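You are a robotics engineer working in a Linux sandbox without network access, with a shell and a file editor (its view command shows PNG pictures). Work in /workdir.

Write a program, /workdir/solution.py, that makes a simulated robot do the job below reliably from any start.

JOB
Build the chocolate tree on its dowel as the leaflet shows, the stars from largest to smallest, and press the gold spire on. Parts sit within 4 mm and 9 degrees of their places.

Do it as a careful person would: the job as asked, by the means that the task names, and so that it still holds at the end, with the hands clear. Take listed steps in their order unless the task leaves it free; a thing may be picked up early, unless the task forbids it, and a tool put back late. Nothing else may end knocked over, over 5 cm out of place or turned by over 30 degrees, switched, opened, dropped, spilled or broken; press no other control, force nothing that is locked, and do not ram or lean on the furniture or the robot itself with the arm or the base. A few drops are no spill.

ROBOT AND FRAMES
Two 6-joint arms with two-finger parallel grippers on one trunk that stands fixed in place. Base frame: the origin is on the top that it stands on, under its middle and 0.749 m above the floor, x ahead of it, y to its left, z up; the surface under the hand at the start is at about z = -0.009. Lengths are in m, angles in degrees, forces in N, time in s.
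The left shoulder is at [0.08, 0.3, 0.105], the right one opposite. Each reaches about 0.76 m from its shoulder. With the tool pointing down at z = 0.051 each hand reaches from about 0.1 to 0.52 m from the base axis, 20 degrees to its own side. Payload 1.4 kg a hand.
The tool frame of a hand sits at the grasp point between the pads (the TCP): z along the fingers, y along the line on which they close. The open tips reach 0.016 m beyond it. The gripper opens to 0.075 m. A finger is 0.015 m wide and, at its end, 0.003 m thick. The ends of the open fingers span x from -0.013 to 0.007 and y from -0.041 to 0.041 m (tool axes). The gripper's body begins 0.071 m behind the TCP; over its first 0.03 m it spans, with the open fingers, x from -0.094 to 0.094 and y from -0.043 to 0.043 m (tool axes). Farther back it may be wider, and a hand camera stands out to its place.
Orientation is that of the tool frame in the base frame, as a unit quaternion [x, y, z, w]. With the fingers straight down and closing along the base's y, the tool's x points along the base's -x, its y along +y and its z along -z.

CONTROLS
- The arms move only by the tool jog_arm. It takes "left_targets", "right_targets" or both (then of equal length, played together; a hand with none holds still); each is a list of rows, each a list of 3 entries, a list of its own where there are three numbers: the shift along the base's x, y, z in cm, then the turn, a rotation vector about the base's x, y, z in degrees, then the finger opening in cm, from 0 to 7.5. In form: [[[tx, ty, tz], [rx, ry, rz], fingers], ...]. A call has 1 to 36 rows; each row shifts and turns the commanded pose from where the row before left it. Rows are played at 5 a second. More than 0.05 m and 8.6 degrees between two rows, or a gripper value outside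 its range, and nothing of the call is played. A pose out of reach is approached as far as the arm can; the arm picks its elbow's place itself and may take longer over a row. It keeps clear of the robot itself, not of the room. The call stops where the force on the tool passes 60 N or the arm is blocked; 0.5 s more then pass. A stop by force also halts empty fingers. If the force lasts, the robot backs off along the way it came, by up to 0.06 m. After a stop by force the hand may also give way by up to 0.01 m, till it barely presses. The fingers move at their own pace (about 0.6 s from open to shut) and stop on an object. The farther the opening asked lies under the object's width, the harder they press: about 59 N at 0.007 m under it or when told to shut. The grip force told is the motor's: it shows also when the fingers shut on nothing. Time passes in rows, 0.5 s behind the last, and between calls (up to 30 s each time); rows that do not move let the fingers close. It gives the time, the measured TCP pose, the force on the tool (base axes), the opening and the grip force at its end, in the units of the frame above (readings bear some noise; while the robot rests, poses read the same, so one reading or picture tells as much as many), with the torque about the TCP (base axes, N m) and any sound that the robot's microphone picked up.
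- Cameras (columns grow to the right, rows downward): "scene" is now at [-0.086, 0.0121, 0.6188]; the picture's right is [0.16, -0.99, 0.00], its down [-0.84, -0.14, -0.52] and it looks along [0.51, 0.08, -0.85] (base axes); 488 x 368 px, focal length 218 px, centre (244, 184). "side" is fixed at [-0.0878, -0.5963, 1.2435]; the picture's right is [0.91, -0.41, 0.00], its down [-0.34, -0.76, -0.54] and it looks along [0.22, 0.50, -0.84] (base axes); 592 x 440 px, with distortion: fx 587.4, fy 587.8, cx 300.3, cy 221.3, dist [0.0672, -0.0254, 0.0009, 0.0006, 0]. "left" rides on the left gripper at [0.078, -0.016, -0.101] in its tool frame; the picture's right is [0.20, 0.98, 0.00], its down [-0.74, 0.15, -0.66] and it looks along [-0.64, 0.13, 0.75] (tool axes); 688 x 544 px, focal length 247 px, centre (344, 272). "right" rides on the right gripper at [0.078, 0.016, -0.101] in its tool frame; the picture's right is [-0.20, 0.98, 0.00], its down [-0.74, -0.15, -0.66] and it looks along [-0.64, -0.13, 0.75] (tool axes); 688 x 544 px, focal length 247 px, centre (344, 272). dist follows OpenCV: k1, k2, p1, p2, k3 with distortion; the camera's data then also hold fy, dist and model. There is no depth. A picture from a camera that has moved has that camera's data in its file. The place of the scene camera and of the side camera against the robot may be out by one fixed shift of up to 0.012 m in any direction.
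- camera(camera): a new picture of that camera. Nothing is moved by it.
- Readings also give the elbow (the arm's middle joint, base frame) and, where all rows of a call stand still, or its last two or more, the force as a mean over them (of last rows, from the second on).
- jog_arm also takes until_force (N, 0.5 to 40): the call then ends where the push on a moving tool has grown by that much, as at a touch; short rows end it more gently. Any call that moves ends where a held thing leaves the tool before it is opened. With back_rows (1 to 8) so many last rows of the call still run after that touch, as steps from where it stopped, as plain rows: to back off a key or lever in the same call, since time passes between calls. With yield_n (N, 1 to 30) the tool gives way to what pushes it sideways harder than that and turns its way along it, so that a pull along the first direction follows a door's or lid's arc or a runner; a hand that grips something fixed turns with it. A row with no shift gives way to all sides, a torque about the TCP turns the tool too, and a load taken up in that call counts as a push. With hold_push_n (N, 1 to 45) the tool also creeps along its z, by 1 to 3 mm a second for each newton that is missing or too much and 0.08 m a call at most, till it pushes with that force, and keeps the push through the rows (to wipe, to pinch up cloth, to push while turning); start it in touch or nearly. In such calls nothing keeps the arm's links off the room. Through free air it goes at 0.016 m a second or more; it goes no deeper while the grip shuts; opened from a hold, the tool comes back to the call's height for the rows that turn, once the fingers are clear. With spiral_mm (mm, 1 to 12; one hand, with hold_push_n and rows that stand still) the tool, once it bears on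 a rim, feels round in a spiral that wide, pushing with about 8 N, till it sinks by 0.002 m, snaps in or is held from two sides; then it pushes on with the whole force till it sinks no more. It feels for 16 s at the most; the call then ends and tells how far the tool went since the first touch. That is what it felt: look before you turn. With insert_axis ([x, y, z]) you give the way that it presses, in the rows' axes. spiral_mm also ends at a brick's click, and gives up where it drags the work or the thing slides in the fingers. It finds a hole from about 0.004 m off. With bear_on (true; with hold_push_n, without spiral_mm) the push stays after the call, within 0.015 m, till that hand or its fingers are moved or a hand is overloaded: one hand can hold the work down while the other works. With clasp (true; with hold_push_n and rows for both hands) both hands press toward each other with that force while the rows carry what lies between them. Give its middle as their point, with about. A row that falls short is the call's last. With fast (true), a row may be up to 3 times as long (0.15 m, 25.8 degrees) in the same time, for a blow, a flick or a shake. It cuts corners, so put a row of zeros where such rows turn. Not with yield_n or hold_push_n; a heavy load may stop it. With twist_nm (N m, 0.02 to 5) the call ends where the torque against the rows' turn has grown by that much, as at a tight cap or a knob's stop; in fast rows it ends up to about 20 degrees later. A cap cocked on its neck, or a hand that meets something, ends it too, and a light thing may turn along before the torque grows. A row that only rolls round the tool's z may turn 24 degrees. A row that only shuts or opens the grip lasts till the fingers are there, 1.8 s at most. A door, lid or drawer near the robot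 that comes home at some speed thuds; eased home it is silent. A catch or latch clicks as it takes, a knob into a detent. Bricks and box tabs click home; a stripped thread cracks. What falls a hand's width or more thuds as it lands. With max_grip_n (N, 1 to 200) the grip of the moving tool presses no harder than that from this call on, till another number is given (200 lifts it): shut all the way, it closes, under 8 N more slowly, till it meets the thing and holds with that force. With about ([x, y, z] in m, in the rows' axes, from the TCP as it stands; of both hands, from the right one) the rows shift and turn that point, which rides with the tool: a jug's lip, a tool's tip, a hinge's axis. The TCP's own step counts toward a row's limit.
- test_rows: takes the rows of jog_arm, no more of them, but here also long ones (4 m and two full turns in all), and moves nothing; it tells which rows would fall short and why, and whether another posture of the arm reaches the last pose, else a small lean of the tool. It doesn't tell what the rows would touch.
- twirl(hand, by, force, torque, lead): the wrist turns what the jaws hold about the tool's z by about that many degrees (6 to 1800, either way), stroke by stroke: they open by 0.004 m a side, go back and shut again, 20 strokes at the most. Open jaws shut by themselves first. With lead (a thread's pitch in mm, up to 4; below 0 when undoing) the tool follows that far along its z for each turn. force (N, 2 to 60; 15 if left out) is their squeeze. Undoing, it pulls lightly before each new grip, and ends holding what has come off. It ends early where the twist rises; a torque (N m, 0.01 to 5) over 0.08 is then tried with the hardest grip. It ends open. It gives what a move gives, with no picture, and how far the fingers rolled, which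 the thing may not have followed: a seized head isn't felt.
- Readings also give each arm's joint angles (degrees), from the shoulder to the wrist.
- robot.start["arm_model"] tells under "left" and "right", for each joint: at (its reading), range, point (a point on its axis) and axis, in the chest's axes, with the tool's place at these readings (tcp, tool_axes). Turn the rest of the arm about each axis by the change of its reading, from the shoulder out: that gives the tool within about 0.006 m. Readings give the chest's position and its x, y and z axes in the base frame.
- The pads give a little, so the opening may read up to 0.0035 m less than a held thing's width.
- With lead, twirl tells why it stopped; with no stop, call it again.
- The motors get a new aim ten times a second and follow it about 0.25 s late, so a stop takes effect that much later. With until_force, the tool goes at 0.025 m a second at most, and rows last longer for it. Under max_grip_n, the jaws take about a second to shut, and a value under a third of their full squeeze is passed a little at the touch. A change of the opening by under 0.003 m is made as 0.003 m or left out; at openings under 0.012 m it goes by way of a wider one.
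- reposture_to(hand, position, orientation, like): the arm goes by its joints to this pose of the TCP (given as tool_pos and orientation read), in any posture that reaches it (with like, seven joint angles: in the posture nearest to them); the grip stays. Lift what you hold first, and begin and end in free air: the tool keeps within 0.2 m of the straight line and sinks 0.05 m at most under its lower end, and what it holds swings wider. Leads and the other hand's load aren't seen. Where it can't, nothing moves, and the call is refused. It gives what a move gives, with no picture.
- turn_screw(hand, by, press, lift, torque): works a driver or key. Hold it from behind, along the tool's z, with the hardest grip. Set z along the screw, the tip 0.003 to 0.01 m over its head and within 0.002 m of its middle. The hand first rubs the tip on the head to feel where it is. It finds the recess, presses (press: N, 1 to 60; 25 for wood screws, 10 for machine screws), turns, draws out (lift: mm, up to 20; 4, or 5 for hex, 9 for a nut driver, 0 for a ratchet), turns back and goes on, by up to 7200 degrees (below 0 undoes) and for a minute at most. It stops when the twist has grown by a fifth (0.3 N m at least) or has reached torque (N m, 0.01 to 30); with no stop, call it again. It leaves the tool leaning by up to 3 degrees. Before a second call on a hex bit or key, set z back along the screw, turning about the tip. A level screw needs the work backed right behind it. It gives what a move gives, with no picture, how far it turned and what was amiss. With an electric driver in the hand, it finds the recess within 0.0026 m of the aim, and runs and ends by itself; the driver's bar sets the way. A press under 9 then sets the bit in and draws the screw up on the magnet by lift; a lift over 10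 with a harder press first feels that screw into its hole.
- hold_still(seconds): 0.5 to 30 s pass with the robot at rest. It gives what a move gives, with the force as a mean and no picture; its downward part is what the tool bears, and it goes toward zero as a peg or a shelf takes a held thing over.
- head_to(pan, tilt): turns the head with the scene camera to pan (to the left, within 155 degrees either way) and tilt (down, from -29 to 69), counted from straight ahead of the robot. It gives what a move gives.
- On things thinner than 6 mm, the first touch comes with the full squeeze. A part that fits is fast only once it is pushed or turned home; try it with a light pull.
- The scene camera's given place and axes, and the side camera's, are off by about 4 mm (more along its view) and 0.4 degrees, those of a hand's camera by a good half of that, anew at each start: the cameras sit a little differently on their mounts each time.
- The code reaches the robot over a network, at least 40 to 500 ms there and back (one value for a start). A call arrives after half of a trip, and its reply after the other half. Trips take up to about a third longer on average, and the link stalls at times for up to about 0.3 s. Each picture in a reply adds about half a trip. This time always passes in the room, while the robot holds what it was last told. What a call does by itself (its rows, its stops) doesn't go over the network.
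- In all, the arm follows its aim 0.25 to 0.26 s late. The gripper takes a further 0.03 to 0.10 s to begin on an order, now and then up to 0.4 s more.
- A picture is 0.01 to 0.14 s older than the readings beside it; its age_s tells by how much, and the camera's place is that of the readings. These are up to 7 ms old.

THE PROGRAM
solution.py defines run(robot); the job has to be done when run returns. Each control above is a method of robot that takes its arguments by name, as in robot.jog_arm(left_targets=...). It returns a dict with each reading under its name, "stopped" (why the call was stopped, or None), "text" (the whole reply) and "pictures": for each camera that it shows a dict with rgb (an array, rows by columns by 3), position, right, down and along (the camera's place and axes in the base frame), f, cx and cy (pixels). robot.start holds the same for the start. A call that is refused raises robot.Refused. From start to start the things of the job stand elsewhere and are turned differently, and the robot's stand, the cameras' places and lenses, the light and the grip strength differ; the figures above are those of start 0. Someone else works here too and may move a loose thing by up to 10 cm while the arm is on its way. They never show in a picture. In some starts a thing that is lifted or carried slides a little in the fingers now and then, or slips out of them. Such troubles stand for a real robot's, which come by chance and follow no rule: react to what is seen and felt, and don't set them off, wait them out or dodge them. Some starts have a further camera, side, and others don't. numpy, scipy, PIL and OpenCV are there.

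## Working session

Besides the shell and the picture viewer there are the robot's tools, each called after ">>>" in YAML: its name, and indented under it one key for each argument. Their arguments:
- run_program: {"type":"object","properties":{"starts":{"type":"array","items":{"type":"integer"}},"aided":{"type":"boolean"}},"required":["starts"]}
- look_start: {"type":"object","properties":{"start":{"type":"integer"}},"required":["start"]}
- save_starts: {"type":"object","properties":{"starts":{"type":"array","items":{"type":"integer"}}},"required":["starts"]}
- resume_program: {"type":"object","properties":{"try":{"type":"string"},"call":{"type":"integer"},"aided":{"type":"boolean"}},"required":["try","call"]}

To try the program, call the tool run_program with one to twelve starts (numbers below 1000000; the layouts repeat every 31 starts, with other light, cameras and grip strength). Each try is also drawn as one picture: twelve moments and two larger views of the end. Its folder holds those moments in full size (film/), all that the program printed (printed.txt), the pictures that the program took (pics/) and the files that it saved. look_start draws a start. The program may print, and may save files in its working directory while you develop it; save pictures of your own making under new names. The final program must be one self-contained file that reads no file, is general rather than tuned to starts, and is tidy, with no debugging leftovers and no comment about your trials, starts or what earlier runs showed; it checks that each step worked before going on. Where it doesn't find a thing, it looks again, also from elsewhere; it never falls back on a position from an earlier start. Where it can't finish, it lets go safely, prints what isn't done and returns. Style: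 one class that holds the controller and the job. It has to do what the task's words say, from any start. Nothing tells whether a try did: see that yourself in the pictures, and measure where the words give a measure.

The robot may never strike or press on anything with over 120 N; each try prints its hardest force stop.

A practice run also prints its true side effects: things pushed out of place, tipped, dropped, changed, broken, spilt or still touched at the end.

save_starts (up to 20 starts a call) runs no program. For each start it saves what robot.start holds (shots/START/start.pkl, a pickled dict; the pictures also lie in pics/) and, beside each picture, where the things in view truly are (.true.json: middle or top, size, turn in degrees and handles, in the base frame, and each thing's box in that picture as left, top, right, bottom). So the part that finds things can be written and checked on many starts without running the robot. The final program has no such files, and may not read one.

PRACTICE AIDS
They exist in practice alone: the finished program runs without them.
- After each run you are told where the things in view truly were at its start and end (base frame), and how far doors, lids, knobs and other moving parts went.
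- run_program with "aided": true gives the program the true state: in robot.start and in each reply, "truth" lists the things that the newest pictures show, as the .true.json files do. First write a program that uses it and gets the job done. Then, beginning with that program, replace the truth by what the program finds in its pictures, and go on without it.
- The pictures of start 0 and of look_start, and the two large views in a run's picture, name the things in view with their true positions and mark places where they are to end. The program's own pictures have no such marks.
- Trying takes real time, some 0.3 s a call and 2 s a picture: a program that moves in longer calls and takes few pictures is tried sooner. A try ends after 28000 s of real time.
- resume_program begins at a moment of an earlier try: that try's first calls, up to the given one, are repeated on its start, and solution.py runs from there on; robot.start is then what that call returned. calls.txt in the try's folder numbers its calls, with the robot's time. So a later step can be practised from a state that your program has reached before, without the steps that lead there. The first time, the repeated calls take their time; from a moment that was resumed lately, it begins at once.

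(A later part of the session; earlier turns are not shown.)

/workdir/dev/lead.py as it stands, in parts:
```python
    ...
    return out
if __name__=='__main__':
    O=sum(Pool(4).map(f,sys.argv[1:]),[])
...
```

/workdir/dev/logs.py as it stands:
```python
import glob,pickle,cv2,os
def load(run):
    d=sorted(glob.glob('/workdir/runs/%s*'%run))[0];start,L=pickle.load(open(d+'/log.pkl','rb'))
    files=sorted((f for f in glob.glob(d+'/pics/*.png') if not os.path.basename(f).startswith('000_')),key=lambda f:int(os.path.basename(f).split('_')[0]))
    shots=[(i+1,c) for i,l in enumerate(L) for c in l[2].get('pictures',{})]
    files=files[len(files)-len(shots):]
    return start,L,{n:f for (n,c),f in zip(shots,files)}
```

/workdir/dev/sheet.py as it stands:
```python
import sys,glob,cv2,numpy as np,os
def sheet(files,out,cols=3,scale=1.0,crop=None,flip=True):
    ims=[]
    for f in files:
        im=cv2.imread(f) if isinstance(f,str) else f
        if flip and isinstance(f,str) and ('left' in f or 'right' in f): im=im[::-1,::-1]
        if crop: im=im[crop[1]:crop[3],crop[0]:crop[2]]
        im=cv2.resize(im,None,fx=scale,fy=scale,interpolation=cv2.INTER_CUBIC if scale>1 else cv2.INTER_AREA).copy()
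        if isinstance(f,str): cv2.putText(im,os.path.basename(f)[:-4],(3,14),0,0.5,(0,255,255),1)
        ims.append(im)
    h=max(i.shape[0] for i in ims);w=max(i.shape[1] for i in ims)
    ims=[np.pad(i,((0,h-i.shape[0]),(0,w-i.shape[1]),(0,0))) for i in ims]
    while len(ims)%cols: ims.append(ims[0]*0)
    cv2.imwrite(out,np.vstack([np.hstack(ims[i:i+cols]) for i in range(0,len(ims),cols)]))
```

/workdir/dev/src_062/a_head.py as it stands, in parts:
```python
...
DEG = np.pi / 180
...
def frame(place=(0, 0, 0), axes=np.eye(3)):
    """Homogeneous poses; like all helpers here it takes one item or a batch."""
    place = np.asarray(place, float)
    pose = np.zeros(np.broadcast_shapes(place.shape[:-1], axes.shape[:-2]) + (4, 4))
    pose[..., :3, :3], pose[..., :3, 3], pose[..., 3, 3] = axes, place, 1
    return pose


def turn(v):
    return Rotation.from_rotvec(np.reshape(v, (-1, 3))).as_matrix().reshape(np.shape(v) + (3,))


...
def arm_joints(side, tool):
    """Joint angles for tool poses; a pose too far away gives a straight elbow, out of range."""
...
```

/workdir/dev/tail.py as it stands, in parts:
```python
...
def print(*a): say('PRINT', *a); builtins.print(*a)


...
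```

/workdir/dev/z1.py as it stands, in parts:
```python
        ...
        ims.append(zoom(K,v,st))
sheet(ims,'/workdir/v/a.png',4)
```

>>> run_program:
  starts: [230,231,232,233,234,235,236,237,238,239,240,241]
  aided: false

```text
start 230: the program ran to its end; ended at 1004 s after 904 calls; force stops 0; side effects: none; picture: runs/062_start230/film.png
truly, at the start (base frame, m): marble tree foot middle [0.241, -0.069, 0.097], turned 78.0 degrees; chocolate trunk middle [0.497, 0.083, 0.007], turned -71.0 degrees; chocolate star middle [0.472, -0.451, 0.0], turned 24.0 degrees; white chocolate ring middle [0.279, 0.063, 0.001], turned -168.0 degrees; chocolate star middle [0.403, 0.223, 0.0], turned 171.0 degrees; white chocolate ring middle [0.247, -0.351, 0.001], turned -2.0 degrees; chocolate star middle [0.184, 0.22, 0.0], turned 97.0 degrees; white chocolate ring middle [0.332, -0.225, 0.001], turned -7.0 degrees; chocolate star middle [0.478, -0.058, 0.0], turned -11.0 degrees; white chocolate ring middle [0.424, -0.31, 0.001], turned 7.0 degrees; chocolate star middle [0.404, 0.351, 0.0], turned -21.0 degrees; white chocolate ring middle [0.41, 0.034, 0.001], turned 51.0 degrees; chocolate star middle [0.477, -0.154, 0.0], turned 73.0 degrees; gold spire middle [0.361, 0.113, 0.007], turned -143.0 degrees; chocolate tree leaflet middle [0.657, 0.238, 0.126], turned -92.0 degrees
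truly, at the end (base frame, m): marble tree foot middle [0.241, -0.068, 0.097], turned 78.0 degrees; chocolate trunk middle [0.241, -0.068, 0.031], turned -50.0 degrees; chocolate star middle [0.241, -0.068, 0.05], turned 61.0 degrees; white chocolate ring middle [0.241, -0.069, 0.063], turned 153.0 degrees; chocolate star middle [0.241, -0.069, 0.076], turned 91.0 degrees; white chocolate ring middle [0.241, -0.068, 0.14], turned 126.0 degrees; chocolate star middle [0.241, -0.068, 0.101], turned 1.0 degrees; white chocolate ring middle [0.241, -0.068, 0.088], turned 27.0 degrees; chocolate star middle [0.241, -0.068, 0.127], turned -29.0 degrees; white chocolate ring middle [0.241, -0.068, 0.166], turned 72.0 degrees; chocolate star middle [0.241, -0.068, 0.153], turned -119.0 degrees; white chocolate ring middle [0.241, -0.069, 0.114], turned 20.0 degrees; chocolate star middle [0.241, -0.068, 0.179], turned 91.0 degrees; gold spire middle [0.272, 0.023, 0.007], turned 70.0 degrees
Trouble: the star 2 slipped out of the fingers.
Trouble: no way was found to bring the spire to the dowel.
Trouble: no way was found to bring the spire to the dowel.
Trouble: no way was found to bring the spire to the dowel.
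Trouble: no way was found to bring the spire to the dowel.
Trouble: no way was found to bring the spire to the dowel.
Trouble: no way was found to bring the spire to the dowel.
Trouble: no way was found to bring the spire to the dowel.
Trouble: no way was found to bring the spire to the dowel.
Trouble: no way was found to bring the spire to the dowel.
Trouble: no way was found to bring the spire to the dowel.
Trouble: no way was found to bring the spire to the dowel.
Trouble: no way was found to bring the spire to the dowel.
Not done: these parts aren't on the tree: spire
stack 12 snapped False calls 904 pics 159 clock 1003.9 cpu 60

start 231: the program ran to its end; ended at 1514 s after 1051 calls; force stops 0; side effects: none; picture: runs/062_start231/film.png
truly, at the start (base frame, m): marble tree foot middle [0.351, 0.029, 0.098], turned -93.0 degrees; chocolate trunk middle [0.216, -0.013, 0.008], turned -41.0 degrees; chocolate star middle [0.39, -0.208, 0.001], turned -76.0 degrees; white chocolate ring middle [0.096, 0.089, 0.002], turned 121.0 degrees; chocolate star middle [0.284, 0.233, 0.001], turned 107.0 degrees; white chocolate ring middle [0.212, 0.067, 0.002], turned -11.0 degrees; chocolate star middle [0.265, 0.431, 0.001], turned 73.0 degrees; white chocolate ring middle [0.472, -0.32, 0.002], turned -124.0 degrees; chocolate star middle [0.546, -0.094, 0.001], turned 162.0 degrees; white chocolate ring middle [0.386, -0.318, 0.002], turned 1.0 degrees; chocolate star middle [0.408, 0.298, 0.001], turned 127.0 degrees; white chocolate ring middle [0.604, 0.052, 0.002], turned 152.0 degrees; chocolate star middle [0.365, -0.428, 0.001], turned -21.0 degrees; gold spire middle [0.194, -0.165, 0.009], turned 4.0 degrees; chocolate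 tree leaflet middle [0.611, 0.328, 0.128], turned -87.0 degrees
truly, at the end (base frame, m): marble tree foot middle [0.352, 0.03, 0.098], turned -93.0 degrees; chocolate trunk middle [0.352, 0.03, 0.032], turned -29.0 degrees; chocolate star middle [0.352, 0.03, 0.051], turned -41.0 degrees; white chocolate ring middle [0.352, 0.03, 0.116], turned 50.0 degrees; chocolate star middle [0.352, 0.031, 0.077], turned 50.0 degrees; white chocolate ring middle [0.353, 0.031, 0.064], turned -22.0 degrees; chocolate star middle [0.352, 0.031, 0.103], turned -100.0 degrees; white chocolate ring middle [0.352, 0.031, 0.168], turned -57.0 degrees; chocolate star middle [0.352, 0.03, 0.129], turned 170.0 degrees; white chocolate ring middle [0.352, 0.03, 0.142], turned 66.0 degrees; chocolate star middle [0.352, 0.03, 0.155], turned 80.0 degrees; white chocolate ring middle [0.352, 0.03, 0.09], turned 172.0 degrees; chocolate star middle [0.353, 0.03, 0.181], turned 50.0 degrees; gold spire middle [0.352, 0.03, 0.222], turned 141.0 degrees; chocolate tree leaflet middle [0.611, 0.328, 0.128], turned -87.0 degrees
Trouble: the star 4 didn't go onto the dowel.
stack 13 snapped True calls 1051 pics 182 clock 1514.0 cpu 51

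start 232: the program ran to its end; ended at 1316 s after 1172 calls; force stops 0; side effects: none; picture: runs/062_start232/film.png
truly, at the start (base frame, m): marble tree foot middle [0.15, 0.038, 0.1], turned 77.0 degrees; chocolate trunk middle [0.446, 0.308, 0.01], turned 98.0 degrees; chocolate star middle [0.52, -0.363, 0.003], turned -75.0 degrees; white chocolate ring middle [0.385, 0.145, 0.004], turned 114.0 degrees; chocolate star middle [0.518, -0.122, 0.003], turned -48.0 degrees; white chocolate ring middle [0.259, -0.264, 0.004], turned 51.0 degrees; chocolate star middle [0.342, 0.39, 0.003], turned 128.0 degrees; white chocolate ring middle [0.33, 0.016, 0.004], turned 11.0 degrees; chocolate star middle [0.342, -0.08, 0.003], turned 140.0 degrees; white chocolate ring middle [0.199, -0.177, 0.004], turned 158.0 degrees; chocolate star middle [0.502, 0.421, 0.003], turned 123.0 degrees; white chocolate ring middle [0.119, 0.167, 0.004], turned -18.0 degrees; chocolate star middle [0.139, -0.41, 0.003], turned 91.0 degrees; gold spire middle [0.216, -0.347, 0.011], turned -176.0 degrees; chocolate tree leaflet middle [0.657, 0.232, 0.13], turned -97.0 degrees
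truly, at the end (base frame, m): marble tree foot middle [0.15, 0.037, 0.1], turned 77.0 degrees; chocolate trunk middle [0.15, 0.037, 0.034], turned -16.0 degrees; chocolate star middle [0.149, 0.037, 0.053], turned -7.0 degrees; white chocolate ring middle [0.15, 0.037, 0.144], turned 139.0 degrees; chocolate star middle [0.15, 0.036, 0.079], turned -37.0 degrees; white chocolate ring middle [0.15, 0.037, 0.17], turned 55.0 degrees; chocolate star middle [0.149, 0.037, 0.105], turned -7.0 degrees; white chocolate ring middle [0.15, 0.037, 0.092], turned 1.0 degrees; chocolate star middle [0.149, 0.037, 0.131], turned 142.0 degrees; white chocolate ring middle [0.15, 0.036, 0.118], turned -168.0 degrees; chocolate star middle [0.149, 0.037, 0.157], turned -7.0 degrees; white chocolate ring middle [0.15, 0.036, 0.066], turned -95.0 degrees; chocolate star middle [0.149, 0.036, 0.183], turned -158.0 degrees; gold spire middle [0.15, 0.037, 0.224], turned -98.0 degrees
Trouble: the trunk didn't go onto the dowel.
Trouble: the spire didn't go onto the dowel.
stack 13 snapped True calls 1172 pics 204 clock 1315.7 cpu 58

start 233: the program ran to its end; ended at 1002 s after 910 calls; force stops 0; side effects: none; picture: runs/062_start233/film.png
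truly, at the start (base frame, m): marble tree foot middle [0.346, 0.091, 0.1], turned -81.0 degrees; chocolate trunk middle [0.224, 0.153, 0.01], turned 87.0 degrees; chocolate star middle [0.621, -0.132, 0.003], turned -111.0 degrees; white chocolate ring middle [0.265, 0.224, 0.004], turned 87.0 degrees; chocolate star middle [0.296, 0.379, 0.003], turned 35.0 degrees; white chocolate ring middle [0.448, -0.082, 0.004], turned 107.0 degrees; chocolate star middle [0.445, 0.291, 0.003], turned 94.0 degrees; white chocolate ring middle [0.296, -0.194, 0.004], turned 142.0 degrees; chocolate star middle [0.559, 0.034, 0.003], turned -51.0 degrees; white chocolate ring middle [0.365, -0.243, 0.004], turned 132.0 degrees; chocolate star middle [0.495, 0.422, 0.003], turned 114.0 degrees; white chocolate ring middle [0.373, -0.058, 0.004], turned -124.0 degrees; chocolate star middle [0.197, 0.057, 0.003], turned -111.0 degrees; gold spire middle [0.41, -0.148, 0.01], turned 120.0 degrees; chocolate tree leaflet middle [0.653, 0.313, 0.129], turned -93.0 degrees
truly, at the end (base frame, m): marble tree foot middle [0.348, 0.095, 0.1], turned -82.0 degrees; chocolate trunk middle [0.348, 0.095, 0.034], turned 91.0 degrees; chocolate star middle [0.347, 0.095, 0.053], turned -101.0 degrees; white chocolate ring middle [0.348, 0.095, 0.092], turned 77.0 degrees; chocolate star middle [0.348, 0.095, 0.079], turned -71.0 degrees; white chocolate ring middle [0.347, 0.095, 0.117], turned 93.0 degrees; chocolate star middle [0.347, 0.095, 0.105], turned 78.0 degrees; white chocolate ring middle [0.347, 0.095, 0.143], turned 171.0 degrees; chocolate star middle [0.347, 0.095, 0.13], turned -11.0 degrees; white chocolate ring middle [0.347, 0.094, 0.169], turned 166.0 degrees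; chocolate star middle [0.347, 0.095, 0.156], turned 79.0 degrees; white chocolate ring middle [0.348, 0.095, 0.066], turned -95.0 degrees; chocolate star middle [0.347, 0.095, 0.182], turned -71.0 degrees; gold spire middle [0.348, 0.095, 0.223], turned -131.0 degrees; chocolate tree leaflet middle [0.653, 0.313, 0.129], turned -93.0 degrees
stack 13 snapped True calls 910 pics 173 clock 1002.0 cpu 49

start 234: the program ran to its end; ended at 1049 s after 966 calls; force stops 0; side effects: none; picture: runs/062_start234/film.png
truly, at the start (base frame, m): marble tree foot middle [0.371, -0.056, 0.095], turned 14.0 degrees; chocolate trunk middle [0.204, -0.024, 0.005], turned -147.0 degrees; chocolate star middle [0.555, -0.185, -0.002], turned 103.0 degrees; white chocolate ring middle [0.503, 0.221, -0.001], turned -175.0 degrees; chocolate star middle [0.314, 0.129, -0.002], turned -72.0 degrees; white chocolate ring middle [0.447, -0.28, -0.001], turned 166.0 degrees; chocolate star middle [0.252, 0.278, -0.002], turned 158.0 degrees; white chocolate ring middle [0.238, -0.283, -0.001], turned 100.0 degrees; chocolate star middle [0.575, -0.378, -0.002], turned -92.0 degrees; white chocolate ring middle [0.453, -0.218, -0.001], turned -166.0 degrees; chocolate star middle [0.428, 0.329, -0.002], turned -1.0 degrees; white chocolate ring middle [0.435, 0.115, -0.001], turned -122.0 degrees; chocolate star middle [0.183, -0.419, -0.002], turned -28.0 degrees; gold spire middle [0.516, -0.484, 0.005], turned -150.0 degrees; chocolate tree leaflet middle [0.64, 0.242, 0.124], turned -88.0 degrees
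truly, at the end (base frame, m): marble tree foot middle [0.372, -0.055, 0.095], turned 14.0 degrees; chocolate trunk middle [0.372, -0.055, 0.029], turned -137.0 degrees; chocolate star middle [0.371, -0.055, 0.048], turned 131.0 degrees; white chocolate ring middle [0.372, -0.056, 0.164], turned 141.0 degrees; chocolate star middle [0.371, -0.055, 0.074], turned -80.0 degrees; white chocolate ring middle [0.372, -0.056, 0.113], turned -154.0 degrees; chocolate star middle [0.372, -0.055, 0.1], turned 130.0 degrees; white chocolate ring middle [0.372, -0.055, 0.139], turned 124.0 degrees; chocolate star middle [0.372, -0.056, 0.126], turned -80.0 degrees; white chocolate ring middle [0.372, -0.055, 0.061], turned -147.0 degrees; chocolate star middle [0.372, -0.056, 0.152], turned -50.0 degrees; white chocolate ring middle [0.372, -0.055, 0.087], turned -157.0 degrees; chocolate star middle [0.371, -0.055, 0.178], turned 100.0 degrees; gold spire middle [0.372, -0.055, 0.218], turned -135.0 degrees; chocolate tree leaflet middle [0.64, 0.242, 0.124], turned -88.0 degrees
stack 13 snapped True calls 966 pics 172 clock 1049.3 cpu 49

start 235: the program ran to its end; ended at 1066 s after 959 calls; force stops 0; side effects: none; picture: runs/062_start235/film.png
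truly, at the start (base frame, m): marble tree foot middle [0.351, 0.098, 0.099], turned -97.0 degrees; chocolate trunk middle [0.19, 0.039, 0.008], turned 79.0 degrees; chocolate star middle [0.405, -0.234, 0.001], turned 95.0 degrees; white chocolate ring middle [0.364, 0.522, 0.002], turned -156.0 degrees; chocolate star middle [0.371, 0.259, 0.001], turned 101.0 degrees; white chocolate ring middle [0.269, 0.251, 0.002], turned 4.0 degrees; chocolate star middle [0.221, 0.397, 0.001], turned -14.0 degrees; white chocolate ring middle [0.163, -0.163, 0.002], turned 49.0 degrees; chocolate star middle [0.336, -0.061, 0.001], turned -2.0 degrees; white chocolate ring middle [0.518, -0.253, 0.002], turned 92.0 degrees; chocolate star middle [0.462, 0.444, 0.001], turned -66.0 degrees; white chocolate ring middle [0.497, 0.109, 0.002], turned -110.0 degrees; chocolate star middle [0.272, -0.192, 0.001], turned 52.0 degrees; gold spire middle [0.588, 0.011, 0.009], turned -139.0 degrees; chocolate tree leaflet middle [0.686, 0.328, 0.128], turned -91.0 degrees
truly, at the end (base frame, m): marble tree foot middle [0.351, 0.098, 0.099], turned -97.0 degrees; chocolate trunk middle [0.352, 0.099, 0.032], turned 54.0 degrees; chocolate star middle [0.351, 0.098, 0.051], turned 142.0 degrees; white chocolate ring middle [0.351, 0.098, 0.168], turned 130.0 degrees; chocolate star middle [0.351, 0.099, 0.077], turned 52.0 degrees; white chocolate ring middle [0.351, 0.098, 0.09], turned -6.0 degrees; chocolate star middle [0.352, 0.099, 0.103], turned -98.0 degrees; white chocolate ring middle [0.352, 0.099, 0.116], turned 81.0 degrees; chocolate star middle [0.351, 0.099, 0.129], turned -8.0 degrees; white chocolate ring middle [0.352, 0.099, 0.142], turned 143.0 degrees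; chocolate star middle [0.352, 0.099, 0.155], turned -98.0 degrees; white chocolate ring middle [0.351, 0.099, 0.064], turned -137.0 degrees; chocolate star middle [0.351, 0.099, 0.181], turned 51.0 degrees; gold spire middle [0.351, 0.098, 0.222], turned -114.0 degrees
stack 13 snapped True calls 959 pics 170 clock 1065.9 cpu 51

start 236: the program ran to its end; ended at 1143 s after 938 calls; force stops 0; side effects: none; picture: runs/062_start236/film.png
truly, at the start (base frame, m): marble tree foot middle [0.368, -0.041, 0.103], turned -96.0 degrees; chocolate trunk middle [0.29, 0.157, 0.013], turned 138.0 degrees; chocolate star middle [0.487, -0.3, 0.006], turned 138.0 degrees; white chocolate ring middle [0.509, 0.042, 0.007], turned -80.0 degrees; chocolate star middle [0.257, 0.373, 0.006], turned -58.0 degrees; white chocolate ring middle [0.2, -0.158, 0.007], turned 13.0 degrees; chocolate star middle [0.467, 0.383, 0.006], turned -81.0 degrees; white chocolate ring middle [0.293, -0.433, 0.007], turned -151.0 degrees; chocolate star middle [0.498, -0.126, 0.006], turned -100.0 degrees; white chocolate ring middle [0.2, -0.098, 0.007], turned 157.0 degrees; chocolate star middle [0.195, 0.173, 0.006], turned -25.0 degrees; white chocolate ring middle [0.461, 0.215, 0.007], turned 76.0 degrees; chocolate star middle [0.286, -0.346, 0.006], turned -55.0 degrees; gold spire middle [0.244, 0.016, 0.013], turned -28.0 degrees; chocolate tree leaflet middle [0.682, 0.185, 0.132], turned -99.0 degrees
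truly, at the end (base frame, m): marble tree foot middle [0.368, -0.041, 0.103], turned -96.0 degrees; chocolate trunk middle [0.367, -0.041, 0.037], turned 148.0 degrees; chocolate star middle [0.367, -0.042, 0.056], turned -170.0 degrees; white chocolate ring middle [0.368, -0.042, 0.069], turned -100.0 degrees; chocolate star middle [0.368, -0.041, 0.082], turned 159.0 degrees; white chocolate ring middle [0.368, -0.041, 0.121], turned 48.0 degrees; chocolate star middle [0.368, -0.041, 0.108], turned -111.0 degrees; white chocolate ring middle [0.368, -0.042, 0.172], turned -65.0 degrees; chocolate star middle [0.367, -0.041, 0.133], turned -81.0 degrees; white chocolate ring middle [0.368, -0.041, 0.095], turned -179.0 degrees; chocolate star middle [0.368, -0.042, 0.159], turned -50.0 degrees; white chocolate ring middle [0.368, -0.042, 0.146], turned 26.0 degrees; chocolate star middle [0.367, -0.041, 0.185], turned -20.0 degrees; gold spire middle [0.368, -0.041, 0.226], turned -142.0 degrees
stack 13 snapped True calls 938 pics 168 clock 1142.6 cpu 47

start 237: the program ran to its end; ended at 1059 s after 926 calls; force stops 0; side effects: none; picture: runs/062_start237/film.png
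truly, at the start (base frame, m): marble tree foot middle [0.285, -0.012, 0.101], turned -93.0 degrees; chocolate trunk middle [0.104, 0.122, 0.011], turned -107.0 degrees; chocolate star middle [0.436, -0.348, 0.004], turned -41.0 degrees; white chocolate ring middle [0.466, 0.299, 0.005], turned 166.0 degrees; chocolate star middle [0.329, 0.148, 0.004], turned -91.0 degrees; white chocolate ring middle [0.144, -0.232, 0.005], turned -98.0 degrees; chocolate star middle [0.222, 0.372, 0.004], turned -45.0 degrees; white chocolate ring middle [0.421, -0.114, 0.005], turned 72.0 degrees; chocolate star middle [0.27, -0.195, 0.004], turned -94.0 degrees; white chocolate ring middle [0.156, -0.067, 0.005], turned 155.0 degrees; chocolate star middle [0.208, 0.226, 0.004], turned -84.0 degrees; white chocolate ring middle [0.457, 0.085, 0.005], turned -34.0 degrees; chocolate star middle [0.297, -0.458, 0.004], turned -85.0 degrees; gold spire middle [0.433, -0.002, 0.011], turned 65.0 degrees; chocolate tree leaflet middle [0.604, 0.242, 0.13], turned -90.0 degrees
truly, at the end (base frame, m): marble tree foot middle [0.286, -0.013, 0.101], turned -93.0 degrees; chocolate trunk middle [0.286, -0.013, 0.035], turned -31.0 degrees; chocolate star middle [0.285, -0.013, 0.054], turned 22.0 degrees; white chocolate ring middle [0.285, -0.013, 0.17], turned 106.0 degrees; chocolate star middle [0.286, -0.013, 0.079], turned -128.0 degrees; white chocolate ring middle [0.285, -0.013, 0.144], turned -53.0 degrees; chocolate star middle [0.285, -0.013, 0.105], turned 141.0 degrees; white chocolate ring middle [0.286, -0.012, 0.092], turned 107.0 degrees; chocolate star middle [0.285, -0.013, 0.131], turned -69.0 degrees; white chocolate ring middle [0.285, -0.013, 0.067],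 turned -175.0 degrees; chocolate star middle [0.285, -0.013, 0.157], turned -98.0 degrees; white chocolate ring middle [0.285, -0.013, 0.118], turned -64.0 degrees; chocolate star middle [0.286, -0.013, 0.183], turned -9.0 degrees; gold spire middle [0.286, -0.013, 0.224], turned 100.0 degrees; chocolate tree leaflet middle [0.604, 0.242, 0.13], turned -90.0 degrees
stack 13 snapped True calls 926 pics 174 clock 1058.9 cpu 49

start 238: the program ran to its end; ended at 1237 s after 1137 calls; force stops 0; side effects: none; picture: runs/062_start238/film.png
truly, at the start (base frame, m): marble tree foot middle [0.169, 0.067, 0.098], turned -14.0 degrees; chocolate trunk middle [0.215, 0.217, 0.008], turned -115.0 degrees; chocolate star middle [0.326, -0.419, 0.001], turned 37.0 degrees; white chocolate ring middle [0.429, 0.234, 0.002], turned -8.0 degrees; chocolate star middle [0.345, 0.037, 0.001], turned -30.0 degrees; white chocolate ring middle [0.244, -0.216, 0.002], turned 34.0 degrees; chocolate star middle [0.293, 0.4, 0.001], turned 67.0 degrees; white chocolate ring middle [0.463, -0.19, 0.002], turned -57.0 degrees; chocolate star middle [0.372, -0.143, 0.001], turned -94.0 degrees; white chocolate ring middle [0.253, -0.278, 0.002], turned 121.0 degrees; chocolate star middle [0.433, 0.437, 0.001], turned 113.0 degrees; white chocolate ring middle [0.518, 0.089, 0.002], turned -93.0 degrees; chocolate star middle [0.123, -0.14, 0.001], turned -89.0 degrees; gold spire middle [0.587, -0.008, 0.008], turned -159.0 degrees; chocolate tree leaflet middle [0.669, 0.258, 0.127], turned -94.0 degrees
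truly, at the end (base frame, m): marble tree foot middle [0.16, 0.058, 0.098], turned -14.0 degrees; chocolate trunk middle [0.161, 0.058, 0.032], turned -125.0 degrees; chocolate star middle [0.161, 0.058, 0.051], turned 160.0 degrees; white chocolate ring middle [0.161, 0.058, 0.09], turned -78.0 degrees; chocolate star middle [0.161, 0.058, 0.077], turned 10.0 degrees; white chocolate ring middle [0.16, 0.059, 0.064], turned 8.0 degrees; chocolate star middle [0.16, 0.059, 0.103], turned -80.0 degrees; white chocolate ring middle [0.16, 0.059, 0.168], turned 14.0 degrees; chocolate star middle [0.16, 0.058, 0.129], turned -110.0 degrees; white chocolate ring middle [0.161, 0.058, 0.116], turned 146.0 degrees; chocolate star middle [0.16, 0.058, 0.155], turned 42.0 degrees; white chocolate ring middle [0.16, 0.059, 0.142], turned -147.0 degrees; chocolate star middle [0.161, 0.058, 0.181], turned -108.0 degrees; gold spire middle [0.16, 0.058, 0.221], turned -95.0 degrees
Trouble: the star 1 didn't go onto the dowel.
stack 13 snapped True calls 1137 pics 188 clock 1237.3 cpu 54

start 239: the program ran to its end; ended at 1063 s after 926 calls; force stops 0; side effects: none; picture: runs/062_start239/film.png
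truly, at the start (base frame, m): marble tree foot middle [0.382, 0.022, 0.095], turned -174.0 degrees; chocolate trunk middle [0.252, 0.269, 0.005], turned -28.0 degrees; chocolate star middle [0.512, -0.312, -0.002], turned -172.0 degrees; white chocolate ring middle [0.28, 0.162, -0.001], turned -9.0 degrees; chocolate star middle [0.385, 0.205, -0.002], turned 72.0 degrees; white chocolate ring middle [0.273, -0.19, -0.001], turned 112.0 degrees; chocolate star middle [0.288, 0.39, -0.002], turned 157.0 degrees; white chocolate ring middle [0.346, -0.269, -0.001], turned 16.0 degrees; chocolate star middle [0.431, -0.189, -0.002], turned 174.0 degrees; white chocolate ring middle [0.108, -0.109, -0.001], turned 145.0 degrees; chocolate star middle [0.079, 0.157, -0.002], turned -82.0 degrees; white chocolate ring middle [0.478, 0.318, -0.001], turned 86.0 degrees; chocolate star middle [0.396, -0.413, -0.002], turned 55.0 degrees; gold spire middle [0.159, 0.047, 0.006], turned -143.0 degrees; chocolate tree leaflet middle [0.611, 0.385, 0.125], turned -86.0 degrees
truly, at the end (base frame, m): marble tree foot middle [0.382, 0.024, 0.095], turned -174.0 degrees; chocolate trunk middle [0.382, 0.024, 0.029], turned -63.0 degrees; chocolate star middle [0.382, 0.024, 0.048], turned -108.0 degrees; white chocolate ring middle [0.382, 0.024, 0.061], turned -45.0 degrees; chocolate star middle [0.382, 0.023, 0.074], turned 42.0 degrees; white chocolate ring middle [0.382, 0.024, 0.087], turned 147.0 degrees; chocolate star middle [0.382, 0.024, 0.1], turned 12.0 degrees; white chocolate ring middle [0.382, 0.023, 0.113], turned 56.0 degrees; chocolate star middle [0.382, 0.024, 0.126], turned -138.0 degrees; white chocolate ring middle [0.383, 0.024, 0.139], turned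 -119.0 degrees; chocolate star middle [0.382, 0.024, 0.152], turned -167.0 degrees; white chocolate ring middle [0.383, 0.023, 0.165], turned 44.0 degrees; chocolate star middle [0.382, 0.024, 0.178], turned 163.0 degrees; gold spire middle [0.382, 0.024, 0.219], turned -139.0 degrees; chocolate tree leaflet middle [0.611, 0.385, 0.125], turned -86.0 degrees
stack 13 snapped True calls 926 pics 173 clock 1062.7 cpu 53

start 240: the program ran to its end; ended at 1070 s after 1024 calls; force stops 0; side effects: none; picture: runs/062_start240/film.png
truly, at the start (base frame, m): marble tree foot middle [0.361, -0.008, 0.099], turned -96.0 degrees; chocolate trunk middle [0.074, 0.137, 0.009], turned -76.0 degrees; chocolate star middle [0.369, -0.247, 0.002], turned 29.0 degrees; white chocolate ring middle [0.363, 0.474, 0.003], turned 74.0 degrees; chocolate star middle [0.306, 0.311, 0.002], turned 20.0 degrees; white chocolate ring middle [0.25, 0.143, 0.003], turned -118.0 degrees; chocolate star middle [0.177, 0.486, 0.002], turned -81.0 degrees; white chocolate ring middle [0.108, -0.014, 0.003], turned 10.0 degrees; chocolate star middle [0.549, 0.065, 0.002], turned 156.0 degrees; white chocolate ring middle [0.215, -0.115, 0.003], turned 108.0 degrees; chocolate star middle [0.368, 0.562, 0.002], turned 115.0 degrees; white chocolate ring middle [0.213, 0.02, 0.003], turned 176.0 degrees; chocolate star middle [0.112, -0.173, 0.002], turned 66.0 degrees; gold spire middle [0.348, 0.201, 0.009], turned 4.0 degrees; chocolate tree leaflet middle [0.56, 0.356, 0.129], turned -89.0 degrees
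truly, at the end (base frame, m): marble tree foot middle [0.363, -0.006, 0.099], turned -96.0 degrees; chocolate trunk middle [0.363, -0.006, 0.033], turned -164.0 degrees; chocolate star middle [0.363, -0.006, 0.052], turned 70.0 degrees; white chocolate ring middle [0.362, -0.006, 0.169], turned -26.0 degrees; chocolate star middle [0.363, -0.007, 0.078], turned -80.0 degrees; white chocolate ring middle [0.363, -0.006, 0.117], turned -154.0 degrees; chocolate star middle [0.363, -0.006, 0.104], turned -110.0 degrees; white chocolate ring middle [0.363, -0.006, 0.143], turned 95.0 degrees; chocolate star middle [0.363, -0.006, 0.13], turned 160.0 degrees; white chocolate ring middle [0.363, -0.007, 0.091], turned 133.0 degrees; chocolate star middle [0.363, -0.007, 0.156], turned 69.0 degrees; white chocolate ring middle [0.363, -0.006, 0.065], turned 156.0 degrees; chocolate star middle [0.363, -0.006, 0.182], turned 158.0 degrees; gold spire middle [0.363, -0.006, 0.222], turned -94.0 degrees; chocolate tree leaflet middle [0.56, 0.356, 0.129], turned -89.0 degrees
stack 13 snapped True calls 1024 pics 179 clock 1069.8 cpu 56

start 241: the program ran to its end; ended at 1179 s after 983 calls; force stops 0; side effects: none; picture: runs/062_start241/film.png
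truly, at the start (base frame, m): marble tree foot middle [0.32, 0.053, 0.099], turned -82.0 degrees; chocolate trunk middle [0.183, 0.275, 0.009], turned -8.0 degrees; chocolate star middle [0.323, -0.21, 0.002], turned 166.0 degrees; white chocolate ring middle [0.488, 0.292, 0.003], turned -177.0 degrees; chocolate star middle [0.309, 0.288, 0.002], turned 74.0 degrees; white chocolate ring middle [0.395, -0.083, 0.003], turned 32.0 degrees; chocolate star middle [0.361, 0.517, 0.002], turned -148.0 degrees; white chocolate ring middle [0.339, -0.089, 0.003], turned 64.0 degrees; chocolate star middle [0.137, 0.039, 0.002], turned -61.0 degrees; white chocolate ring middle [0.332, -0.323, 0.003], turned 2.0 degrees; chocolate star middle [0.469, 0.122, 0.002], turned 102.0 degrees; white chocolate ring middle [0.437, 0.039, 0.003], turned 178.0 degrees; chocolate star middle [0.52, -0.215, 0.002], turned 79.0 degrees; gold spire middle [0.43, 0.275, 0.01], turned -114.0 degrees; chocolate tree leaflet middle [0.63, 0.332, 0.129], turned -88.0 degrees
truly, at the end (base frame, m): marble tree foot middle [0.32, 0.054, 0.099], turned -82.0 degrees; chocolate trunk middle [0.32, 0.054, 0.033], turned -73.0 degrees; chocolate star middle [0.32, 0.054, 0.052], turned 160.0 degrees; white chocolate ring middle [0.32, 0.054, 0.143], turned 138.0 degrees; chocolate star middle [0.32, 0.054, 0.078], turned 70.0 degrees; white chocolate ring middle [0.32, 0.055, 0.117], turned 52.0 degrees; chocolate star middle [0.32, 0.054, 0.104], turned 100.0 degrees; white chocolate ring middle [0.32, 0.054, 0.091], turned 84.0 degrees; chocolate star middle [0.32, 0.054, 0.13], turned 10.0 degrees; white chocolate ring middle [0.32, 0.055, 0.169], turned 66.0 degrees; chocolate star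 middle [0.32, 0.054, 0.156], turned 100.0 degrees; white chocolate ring middle [0.32, 0.054, 0.065], turned 167.0 degrees; chocolate star middle [0.32, 0.054, 0.182], turned 130.0 degrees; gold spire middle [0.32, 0.054, 0.223], turned 130.0 degrees; chocolate tree leaflet middle [0.63, 0.332, 0.129], turned -88.0 degrees
Trouble: the ring isn't where it was.
Trouble: the star 5 slipped out of the fingers.
stack 13 snapped True calls 983 pics 170 clock 1179.0 cpu 52
```

```bash
cd /workdir; grep -n -A22 'PLAN.*spire' runs/062_start230/dev.txt | sed 's/fits [0-9]* known [0-9]*//' | cut -c1-130 | head -16; for s in 231 232 238; do echo == $s; grep -B14 "didn't go" runs/062_start$s/dev.txt | sed 's/fits [0-9]* known [0-9]*//' | cut -c1-130; done
```

```text
== 231
PLAN 544 t793 star 4 right h372 a40 cost 0.1  [56.2 -9.1]
  look 547 r confirm  | star 4 q0.90 n244
  look 549 r confirm  | star 4 q0.85 n206
  grasp 555 True 45.8 9.8
  tight 569 45.2 25.5 25
  look 574 r check_load  | star 4 q0.78 n144 | foot MISS
  look 577 r set_on  | star 4 q0.82 n147 | foot q0.94 n120 | off [-1.1  1.1 23.6]
  look 580 r check_load  | star 4 q0.83 n147 | foot q0.94 n120
  look 587 l set_on  | star 4 q0.82 n138 | foot q0.99 n80 | off [-2.  -1.2  1.2]
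  look 588 r set_on  | star 4 MISS | foot q0.96 n121 | off [-1.9 -1.1  1. ]
  look 595 l set_on  | star 4 q0.75 n140 | foot q0.99 n81 | off [-0.  -0.6  1.5]
  look 596 r set_on  | star 4 MISS | foot q0.93 n114 | off [ 0.1 -0.7  1.3]
  look 600 l set_on  | star 4 q0.75 n138 | foot q0.99 n81 | off [ 0.2 -0.5  2.2]
  look 601 r set_on  | star 4 MISS | foot q0.95 n108 | off [ 0.1 -0.7  2.1]
PRINT Trouble: the star 4 didn't go onto the dowel.
== 232
  look 109 r set_on  | trunk q0.84 n63 | foot q0.89 n185 | off [-0.5 -0.9  4.2]
  look 110 l set_on  | trunk q0.96 n61 | foot q0.95 n185 | off [-1.1 -0.5  4.1]
  look 117 l entered  | trunk q0.81 n61 | foot q0.96 n179 | off [ 1.7 -6.3  1.2]
  look 118 r entered  | trunk q0.88 n59 | foot q0.91 n180 | off [ 1.9 -6.2  1.1]
  look 125 r set_on  | trunk q0.90 n70 | foot q0.89 n185 | off [0.5 0.8 3.2]
  look 126 l set_on  | trunk q0.91 n63 | foot q0.93 n179 | off [0.3 0.9 3.3]
  look 131 l entered  | trunk q0.88 n64 | foot q0.97 n180 | off [ 1.9 -7.8  1. ]
  look 132 r entered  | trunk q0.87 n62 | foot q0.90 n179 | off [ 2.1 -7.8  1.2]
  look 139 r set_on  | trunk q0.88 n44 | foot q0.89 n185 | off [1.1 0.6 2.3]
  look 140 l set_on  | trunk q0.87 n64 | foot q0.95 n181 | off [0.7 1.2 2.1]
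  look 146 r set_on  | trunk q0.91 n64 | foot q0.89 n185 | off [ 0.5 -0.1  4. ]
  look 147 l set_on  | trunk q0.86 n64 | foot q0.95 n187 | off [0.2 0.1 3.5]
  look 149 l entered  | trunk q0.92 n64 | foot q0.93 n180 | off [ 1.7 -4.3  0.7]
  look 150 r entered  | trunk q0.84 n56 | foot q0.89 n180 | off [ 1.8 -3.8  1.1]
PRINT Trouble: the trunk didn't go onto the dowel.
--
  look 1017 r confirm  | spire q0.92 n131
  grasp 1023 True 24.6 10.3
  look 1028 r check_load  | spire q0.86 n113 | foot MISS
  look 1031 r set_on  | spire q0.82 n104 | foot MISS | off [ 5.4  2.7 23.7]
  look 1032 r check_load  | spire q0.82 n104 | foot MISS
  look 1039 r set_on  | spire q0.85 n76 | foot q0.92 n27 | off [-0.1  0.9  3. ]
  look 1045 r entered  | spire q0.76 n86 | foot q1.00 n19 | off [0.3 2.5 1.5]
  look 1050 r set_on  | spire q0.85 n104 | foot q0.97 n26 | off [0.3 0.2 3.4]
  look 1054 r entered  | spire q0.73 n86 | foot q1.00 n19 | off [0.6 3.4 1.3]
  look 1061 r set_on  | spire q0.82 n104 | foot q0.94 n25 | off [-0.5 -1.5  3. ]
  look 1068 r set_on  | spire q0.85 n100 | foot q0.96 n25 | off [-0.8  0.3  3.7]
  look 1075 r entered  | spire q0.82 n86 | foot q1.00 n20 | off [0.7 2.9 1.2]
  look 1082 r set_on  | spire q0.84 n76 | foot q0.92 n27 | off [-0.4  0.3  4.5]
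  look 1085 r entered  | spire q0.79 n85 | foot q1.00 n18 | off [1.6 3.1 1. ]
PRINT Trouble: the spire didn't go onto the dowel.
== 238
  grasp 134 True 69.3 7.4
  tight 148 68.3 20.9 25
  look 153 r check_load  | star 1 q0.92 n235 | foot MISS
  look 156 r set_on  | star 1 q0.87 n232 | foot q0.92 n261 | off [-3.4 -2.1 18.1]
  look 157 r check_load  | star 1 q0.88 n233 | foot q0.91 n260
  look 164 r set_on  | star 1 q0.90 n231 | foot q0.93 n256 | off [0.3 0.1 3.2]
  look 171 r entered  | star 1 q0.90 n229 | foot q0.92 n257 | off [ 1.   3.3 -3.9]
  look 178 r set_on  | star 1 q0.88 n233 | foot q0.93 n257 | off [0.4 0.1 3.4]
  look 185 r entered  | star 1 q0.88 n233 | foot q0.92 n258 | off [ 1.3  3.  -7.7]
  look 192 r set_on  | star 1 q0.88 n233 | foot q0.91 n259 | off [-0.1  0.2  2.6]
  look 198 r entered  | star 1 q0.88 n231 | foot q0.94 n254 | off [ 1.4  3.2 -4.8]
  look 205 r set_on  | star 1 q0.89 n226 | foot q0.92 n257 | off [-1.3  0.5  3.2]
  look 212 r set_on  | star 1 q0.89 n228 | foot q0.93 n256 | off [1.2 0.1 3.9]
  look 219 r entered  | star 1 q0.90 n229 | foot q0.93 n256 | off [ 1.8  3.4 -5.6]
PRINT Trouble: the star 1 didn't go onto the dowel.
```

```bash
cd /workdir; grep -v survey runs/062_start230/dev.txt | tail -32 | sed 's/fits [0-9]* known [0-9]*//' | cut -c1-130 | head -22; cat > dev/z2.py <<'E'
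from common import *
from logs import load
run,h,a,b=sys.argv[1],sys.argv[2],int(sys.argv[3]),int(sys.argv[4]);side=1 if h=='left' else -1
st,L,F=load(run)
def rd(r): return frame(r[h+'_tool_pos'],Rotation.from_quat(r[h+'_orientation']).as_matrix())
aim=rd(st);np.set_printoptions(precision=1)
for i,(n,k,r) in enumerate(L[:b]):
    if n=='jog_arm' and h+'_targets' in k:
        for s,t,_ in k[h+'_targets']: aim=frame(aim[:3,3]+np.array(s)/100,turn(np.array(t)*DEG)@aim[:3,:3])
        if r.get('stopped') or 'out of reach' in r['text']: aim=rd(r)
        if i+1>=a:
            q=arm_joints(side,rd(r));print(i+1,len(k[h+'_targets']),rd(r)[:3,3]*1e3,'q',q/DEG,'lead',np.round((arm_joints(side,aim)-q)/DEG,2).tolist(),'F',r[h+'_contact_force'])
E
cd dev; python z2.py 062_start232 left 102 131;  python z2.py 062_start238 right 160 185
```

```text
  look 821 r set_on  | ring q0.90 n76 | foot q0.94 n61 | off [0.3 0.1 4.3]
  look 823 r entered  | ring q0.89 n76 | foot q0.88 n54 | off [-0.7 -1.  -6.9]
  look 824 l entered  | ring q0.81 n30 | foot q0.98 n34 | off [-0.5 -0.9 -7.1]
  look 830 r leave_on_dowel  | foot q0.90 n102 | ring q0.96 n38
PLAN 838 t936 star 6 right h42 a35 cost 0.1  [ 46.4 -16.7]
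  look 841 r confirm  | star 6 q0.85 n168
  look 847 r confirm  | star 6 q0.90 n143
  grasp 856 True 31.9 11.0
  tight 870 31.5 24.9 25
  look 875 r check_load  | star 6 q0.95 n87 | foot MISS
  look 878 r set_on  | star 6 q0.89 n86 | foot q0.84 n79 | off [-2.1 -0.1 24.2]
  look 881 r check_load  | star 6 q0.90 n86 | foot q0.89 n78
  look 886 l set_on  | star 6 q0.67 n79 | foot q0.92 n33 | off [-1.1 -1.6  5.1]
  look 887 r set_on  | star 6 q0.73 n89 | foot q0.89 n75 | off [-1.7 -1.4  5.2]
  look 890 l set_on  | star 6 q0.66 n77 | foot q0.90 n33 | off [ 0.2 -0.   4.1]
  look 891 r set_on  | star 6 q0.83 n88 | foot q0.84 n74 | off [0.  0.  4.1]
  look 893 r entered  | star 6 q0.80 n87 | foot q0.87 n69 | off [ 0.6 -0.5 -6.8]
  look 894 l entered  | star 6 q0.73 n79 | foot q0.85 n25 | off [ 0.5 -0.7 -6.7]
  look 900 r leave_on_dowel  | foot q0.85 n104 | star 6 q0.70 n114
PRINT Trouble: no way was found to bring the spire to the dowel.
PRINT Trouble: no way was found to bring the spire to the dowel.
PRINT Trouble: no way was found to bring the spire to the dowel.
103 2 [153.4  40.3 225.5] q [ 58.6 -33.3 119.4  42.5  65.8 -18.2] lead [-0.08, -0.0, -0.36, 0.03, -0.27, 0.41] F [0.9, -0.3, 2.5]
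104 1 [153.5  41.3 225.5] q [ 58.4 -33.3 119.3  42.8  65.6 -18.2] lead [0.22, -0.15, -0.19, -0.2, -0.04, 0.56] F [-0.3, -2.1, 3.0]
105 1 [152.   41.2 225.8] q [ 58.7 -33.5 119.4  42.7  65.7 -18. ] lead [0.06, 0.0, -0.25, -0.17, -0.02, 0.45] F [2.8, -1.3, 3.9]
106 1 [151.   40.7 225.5] q [ 58.9 -33.5 119.4  42.7  65.7 -18. ] lead [-0.06, -0.01, -0.23, -0.21, 0.09, 0.47] F [1.4, 0.4, 1.8]
107 1 [151.   40.7 225.5] q [ 58.9 -33.5 119.4  42.7  65.7 -18. ] lead [-0.18, 0.03, -0.24, -0.21, -0.01, 0.38] F [2.3, 1.0, 1.2]
108 1 [152.3  41.2 225.3] q [ 58.6 -33.6 119.5  42.6  65.7 -17.9] lead [-0.05, 0.12, -0.32, -0.16, -0.18, 0.22] F [0.3, 0.5, 2.8]
111 1 [154.   40.  225.1] q [ 58.4 -32.8 119.   42.9  65.6 -18. ] lead [0.12, -0.08, -0.43, 0.33, 0.12, 0.27] F [-0.6, 2.0, -4.7]
112 1 [154.5  41.4 225.3] q [ 58.2 -33.  119.   43.1  65.7 -18. ] lead [0.16, -0.08, -0.33, 0.27, -0.1, 0.14] F [-1.5, -1.9, -1.2]
113 1 [153.1  41.9 225.8] q [ 58.4 -33.2 118.9  43.4  65.8 -18. ] lead [0.08, -0.07, -0.1, -0.06, -0.05, 0.25] F [0.2, 0.6, -2.9]
114 1 [153.2  41.9 225.7] q [ 58.4 -33.2 118.9  43.3  65.8 -18. ] lead [0.24, -0.06, 0.01, -0.22, 0.07, 0.36] F [1.4, -1.1, 1.7]
115 1 [152.8  41.6 225.4] q [ 58.6 -33.2 119.   43.2  65.9 -17.9] lead [0.2, -0.02, 0.02, -0.26, 0.04, 0.33] F [0.2, 1.8, 0.8]
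116 6 [154.8  36.  221.6] q [ 58.7 -33.8 121.5  39.3  65.6 -17.9] lead [0.31, 0.28, 0.06, 1.8, 0.4, 0.28] F [-1.1, 1.0, 5.3]
119 3 [152.1  42.9 222. ] q [ 58.3 -33.9 120.2  42.5  65.4 -17.8] lead [0.01, -0.04, 0.23, 0.83, -0.04, 0.21] F [-2.3, 0.3, -3.3]
120 1 [153.3  44.1 220.6] q [ 57.8 -33.6 120.1  42.9  65.3 -17.6] lead [0.06, -0.52, 0.48, -0.13, -0.26, -0.05] F [-1.6, 1.0, 0.3]
121 1 [152.   44.8 221.1] q [ 57.9 -34.2 120.6  42.7  65.1 -17.7] lead [-0.07, -0.32, 0.29, -0.71, -0.38, -0.18] F [0.5, -1.3, 2.6]
122 1 [152.1  42.5 222.2] q [ 58.  -34.2 120.8  41.8  64.9 -17.8] lead [-0.24, -0.29, -0.01, -0.49, -0.27, -0.21] F [0.5, 1.9, -1.9]
123 1 [153.1  41.7 224.6] q [ 57.9 -34.1 120.4  41.7  64.9 -17.8] lead [-0.37, -0.1, -0.14, -0.12, -0.49, -0.36] F [2.2, -0.7, 3.5]
124 1 [153.1  41.7 224.6] q [ 57.9 -34.1 120.3  41.8  64.9 -17.9] lead [-0.48, -0.21, -0.01, -0.17, -0.55, -0.34] F [1.2, -1.4, 2.1]
127 1 [153.2  41.6 225.1] q [ 57.9 -34.  120.2  41.9  64.9 -17.9] lead [-0.29, -0.15, -0.02, -0.26, -0.4, -0.21] F [-1.1, 1.6, -4.4]
128 1 [153.2  41.6 225. ] q [ 57.9 -34.  120.2  41.8  64.9 -17.9] lead [-0.09, -0.11, -0.05, -0.34, -0.24, -0.07] F [-0.7, 0.8, -3.6]
129 1 [152.   41.  225.2] q [ 58.3 -34.1 120.2  41.8  65.1 -17.7] lead [-0.31, -0.04, -0.06, -0.36, -0.34, -0.06] F [-0.5, 2.9, -3.7]
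130 6 [155.2  34.7 221.4] q [ 58.3 -34.6 122.9  37.4  64.9 -17.7] lead [-0.29, 0.02, 0.05, 1.9, -0.22, -0.07] F [-0.2, -1.5, 5.6]
160 1 [155.5  -1.9 220.8] q [71.8 -8.7 93.9 61.8 89.2  0.2] lead [0.0, -0.13, -0.12, -1.39, -0.0, -0.09] F [-0.7, -3.0, -5.8]
161 1 [154.8  -1.9 219.5] q [72.  -8.7 94.1 61.8 89.3  0.2] lead [-0.04, -0.27, -0.04, -1.51, 0.01, 0.06] F [2.0, 2.7, 2.8]
162 1 [154.7  -2.  219.3] q [72.  -8.7 94.2 61.7 89.3  0.2] lead [0.05, -0.2, -0.24, -1.39, 0.06, 0.14] F [1.7, 2.8, 0.9]
163 1 [154.4  -1.8 219.5] q [72.1 -8.7 94.1 61.8 89.4  0.2] lead [0.08, -0.17, -0.35, -1.31, 0.07, 0.16] F [0.6, -1.1, -4.6]
165 1 [154.4  -1.8 219.5] q [72.1 -8.7 94.1 61.8 89.4  0.2] lead [0.11, -0.15, -0.51, -1.16, 0.09, 0.18] F [1.3, -0.7, -3.0]
166 1 [153.4  -1.  221. ] q [72.3 -8.8 94.  61.7 89.4  0.2] lead [-0.02, -0.01, -0.53, -0.93, 0.13, 0.27] F [-0.4, -1.6, -6.3]
167 1 [153.3  -2.2 220.3] q [72.2 -9.  94.2 61.8 89.4  0.2] lead [-0.12, -0.06, -0.37, -1.22, 0.03, 0.14] F [1.7, 3.8, 1.6]
168 1 [153.8  -2.3 220.2] q [72.1 -9.  94.2 61.7 89.4  0.2] lead [-0.13, 0.02, -0.43, -1.23, 0.0, 0.04] F [0.3, -2.6, -4.0]
169 1 [154.1  -2.3 220.1] q [72.1 -9.  94.3 61.7 89.3  0.2] lead [-0.16, 0.08, -0.48, -1.24, -0.02, 0.01] F [-1.0, -2.3, -3.0]
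170 6 [155.8   0.5 211.6] q [72.1 -9.5 97.  58.8 89.5  0.1] lead [-0.21, -0.28, 0.33, -1.26, -0.22, 0.15] F [1.4, 3.6, 1.2]
172 3 [155.7  -3.4 217.8] q [71.8 -9.5 95.3 60.9 89.4  0.1] lead [-0.06, -0.16, -0.22, -0.91, -0.25, 0.16] F [-1.6, -0.9, -4.7]
173 1 [155.3  -2.7 219.8] q [71.9 -9.4 94.8 61.1 89.5  0.2] lead [-0.05, -0.18, -0.06, -0.89, -0.22, 0.15] F [-1.0, -3.9, -4.7]
174 1 [155.1  -2.8 219.8] q [71.9 -9.4 94.8 61.2 89.4  0.2] lead [0.08, -0.32, 0.2, -1.08, -0.06, 0.3] F [-1.2, -1.3, -3.3]
175 1 [155.1  -2.8 219.8] q [71.9 -9.4 94.8 61.2 89.4  0.2] lead [0.15, -0.4, 0.39, -1.18, -0.02, 0.36] F [-0.3, -1.4, -3.8]
176 1 [154.6  -3.  219.2] q [72.1 -9.4 94.9 61.2 89.6  0.3] lead [0.07, -0.48, 0.46, -1.29, -0.15, 0.34] F [1.1, 2.7, 1.4]
177 1 [153.6  -2.9 219.2] q [72.2 -9.5 95.  61.1 89.5  0.4] lead [0.03, -0.34, 0.28, -1.16, -0.06, 0.34] F [2.0, 2.3, 0.0]
179 1 [153.6  -2.9 219.2] q [72.2 -9.5 95.  61.1 89.5  0.4] lead [0.08, -0.33, 0.17, -1.05, -0.03, 0.39] F [1.4, 1.2, 0.5]
180 1 [153.6  -2.9 219.2] q [72.2 -9.5 95.  61.1 89.5  0.4] lead [0.2, -0.31, 0.05, -0.95, 0.04, 0.48] F [0.7, 1.3, -0.1]
181 1 [151.9  -3.1 219.4] q [72.5 -9.7 95.2 61.1 89.6  0.6] lead [0.02, -0.09, -0.2, -0.84, 0.03, 0.31] F [0.9, 2.3, 0.6]
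182 1 [153.1  -3.5 219.3] q [72.2 -9.7 95.2 61.1 89.5  0.5] lead [0.16, 0.03, -0.37, -0.8, 0.06, 0.27] F [-1.4, -0.6, -3.1]
183 1 [153.6  -3.  220.7] q [72.1 -9.5 94.7 61.4 89.5  0.5] lead [0.1, -0.08, -0.03, -1.04, 0.02, 0.22] F [-1.5, -2.7, -5.6]
184 6 [154.   -2.1 208. ] q [ 72.1 -10.1  98.2  58.4  89.5   0.6] lead [0.01, -0.31, 0.09, -1.01, -0.0, 0.07] F [0.3, 3.1, 1.3]
```

```bash
cd /workdir/dev; cat > z3.py <<'E'
from common import *
from logs import load
import matplotlib;matplotlib.use('Agg');import matplotlib.pyplot as plt
def data(run,h):
    side=1 if h=='left' else -1
    st,L,F=load(run)
    def rd(r): return frame(r[h+'_tool_pos'],Rotation.from_quat(r[h+'_orientation']).as_matrix())
    aim=rd(st);q0=arm_joints(side,aim);a0=q0;out=[]
    for i,(n,k,r) in enumerate(L):
        if n=='jog_arm' and h+'_targets' in k and 'text' in r:
            for s,t,_ in k[h+'_targets']: aim=frame(aim[:3,3]+np.array(s)/100,turn(np.array(t)*DEG)@aim[:3,:3])
            if r.get('stopped') or 'out of reach' in r['text']: aim=rd(r)
            q=arm_joints(side,rd(r));a=arm_joints(side,aim);out.append((len(k[h+'_targets']),q0/DEG,a0/DEG,q/DEG,a/DEG,i+1));q0,a0=q,a
    return out
if __name__=='__main__':
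    f,ax=plt.subplots(3,5,figsize=(20,11))
    D=data('062_start232','left');n,q0,a0,q,a,_=map(np.array,zip(*D))
    for j in range(5):
        m=n==1;ax[0,j].plot((a-q0)[m,j],(q-q0)[m,j],'.');ax[0,j].grid();ax[0,j].set_title('dq vs aim-q0')
        ax[1,j].plot((a-a0)[m,j],(q-q0)[m,j],'.');ax[1,j].grid();ax[1,j].set_title('dq vs daim')
        m=n>2;ax[2,j].plot(np.clip((a-a0)[m,j],-6,6),(a-q)[m,j],'.');ax[2,j].grid();ax[2,j].set_title('lead vs daim');ax[2,j].set_ylim(-2,2)
    plt.tight_layout();plt.savefig('/workdir/v/a.png',dpi=70)
E
python z3.py
```

```text
Traceback (most recent call last):
  File "/workdir/dev/z3.py", line 3, in <module>
    import matplotlib;matplotlib.use('Agg');import matplotlib.pyplot as plt
    ^^^^^^^^^^^^^^^^^
ModuleNotFoundError: No module named 'matplotlib'
```

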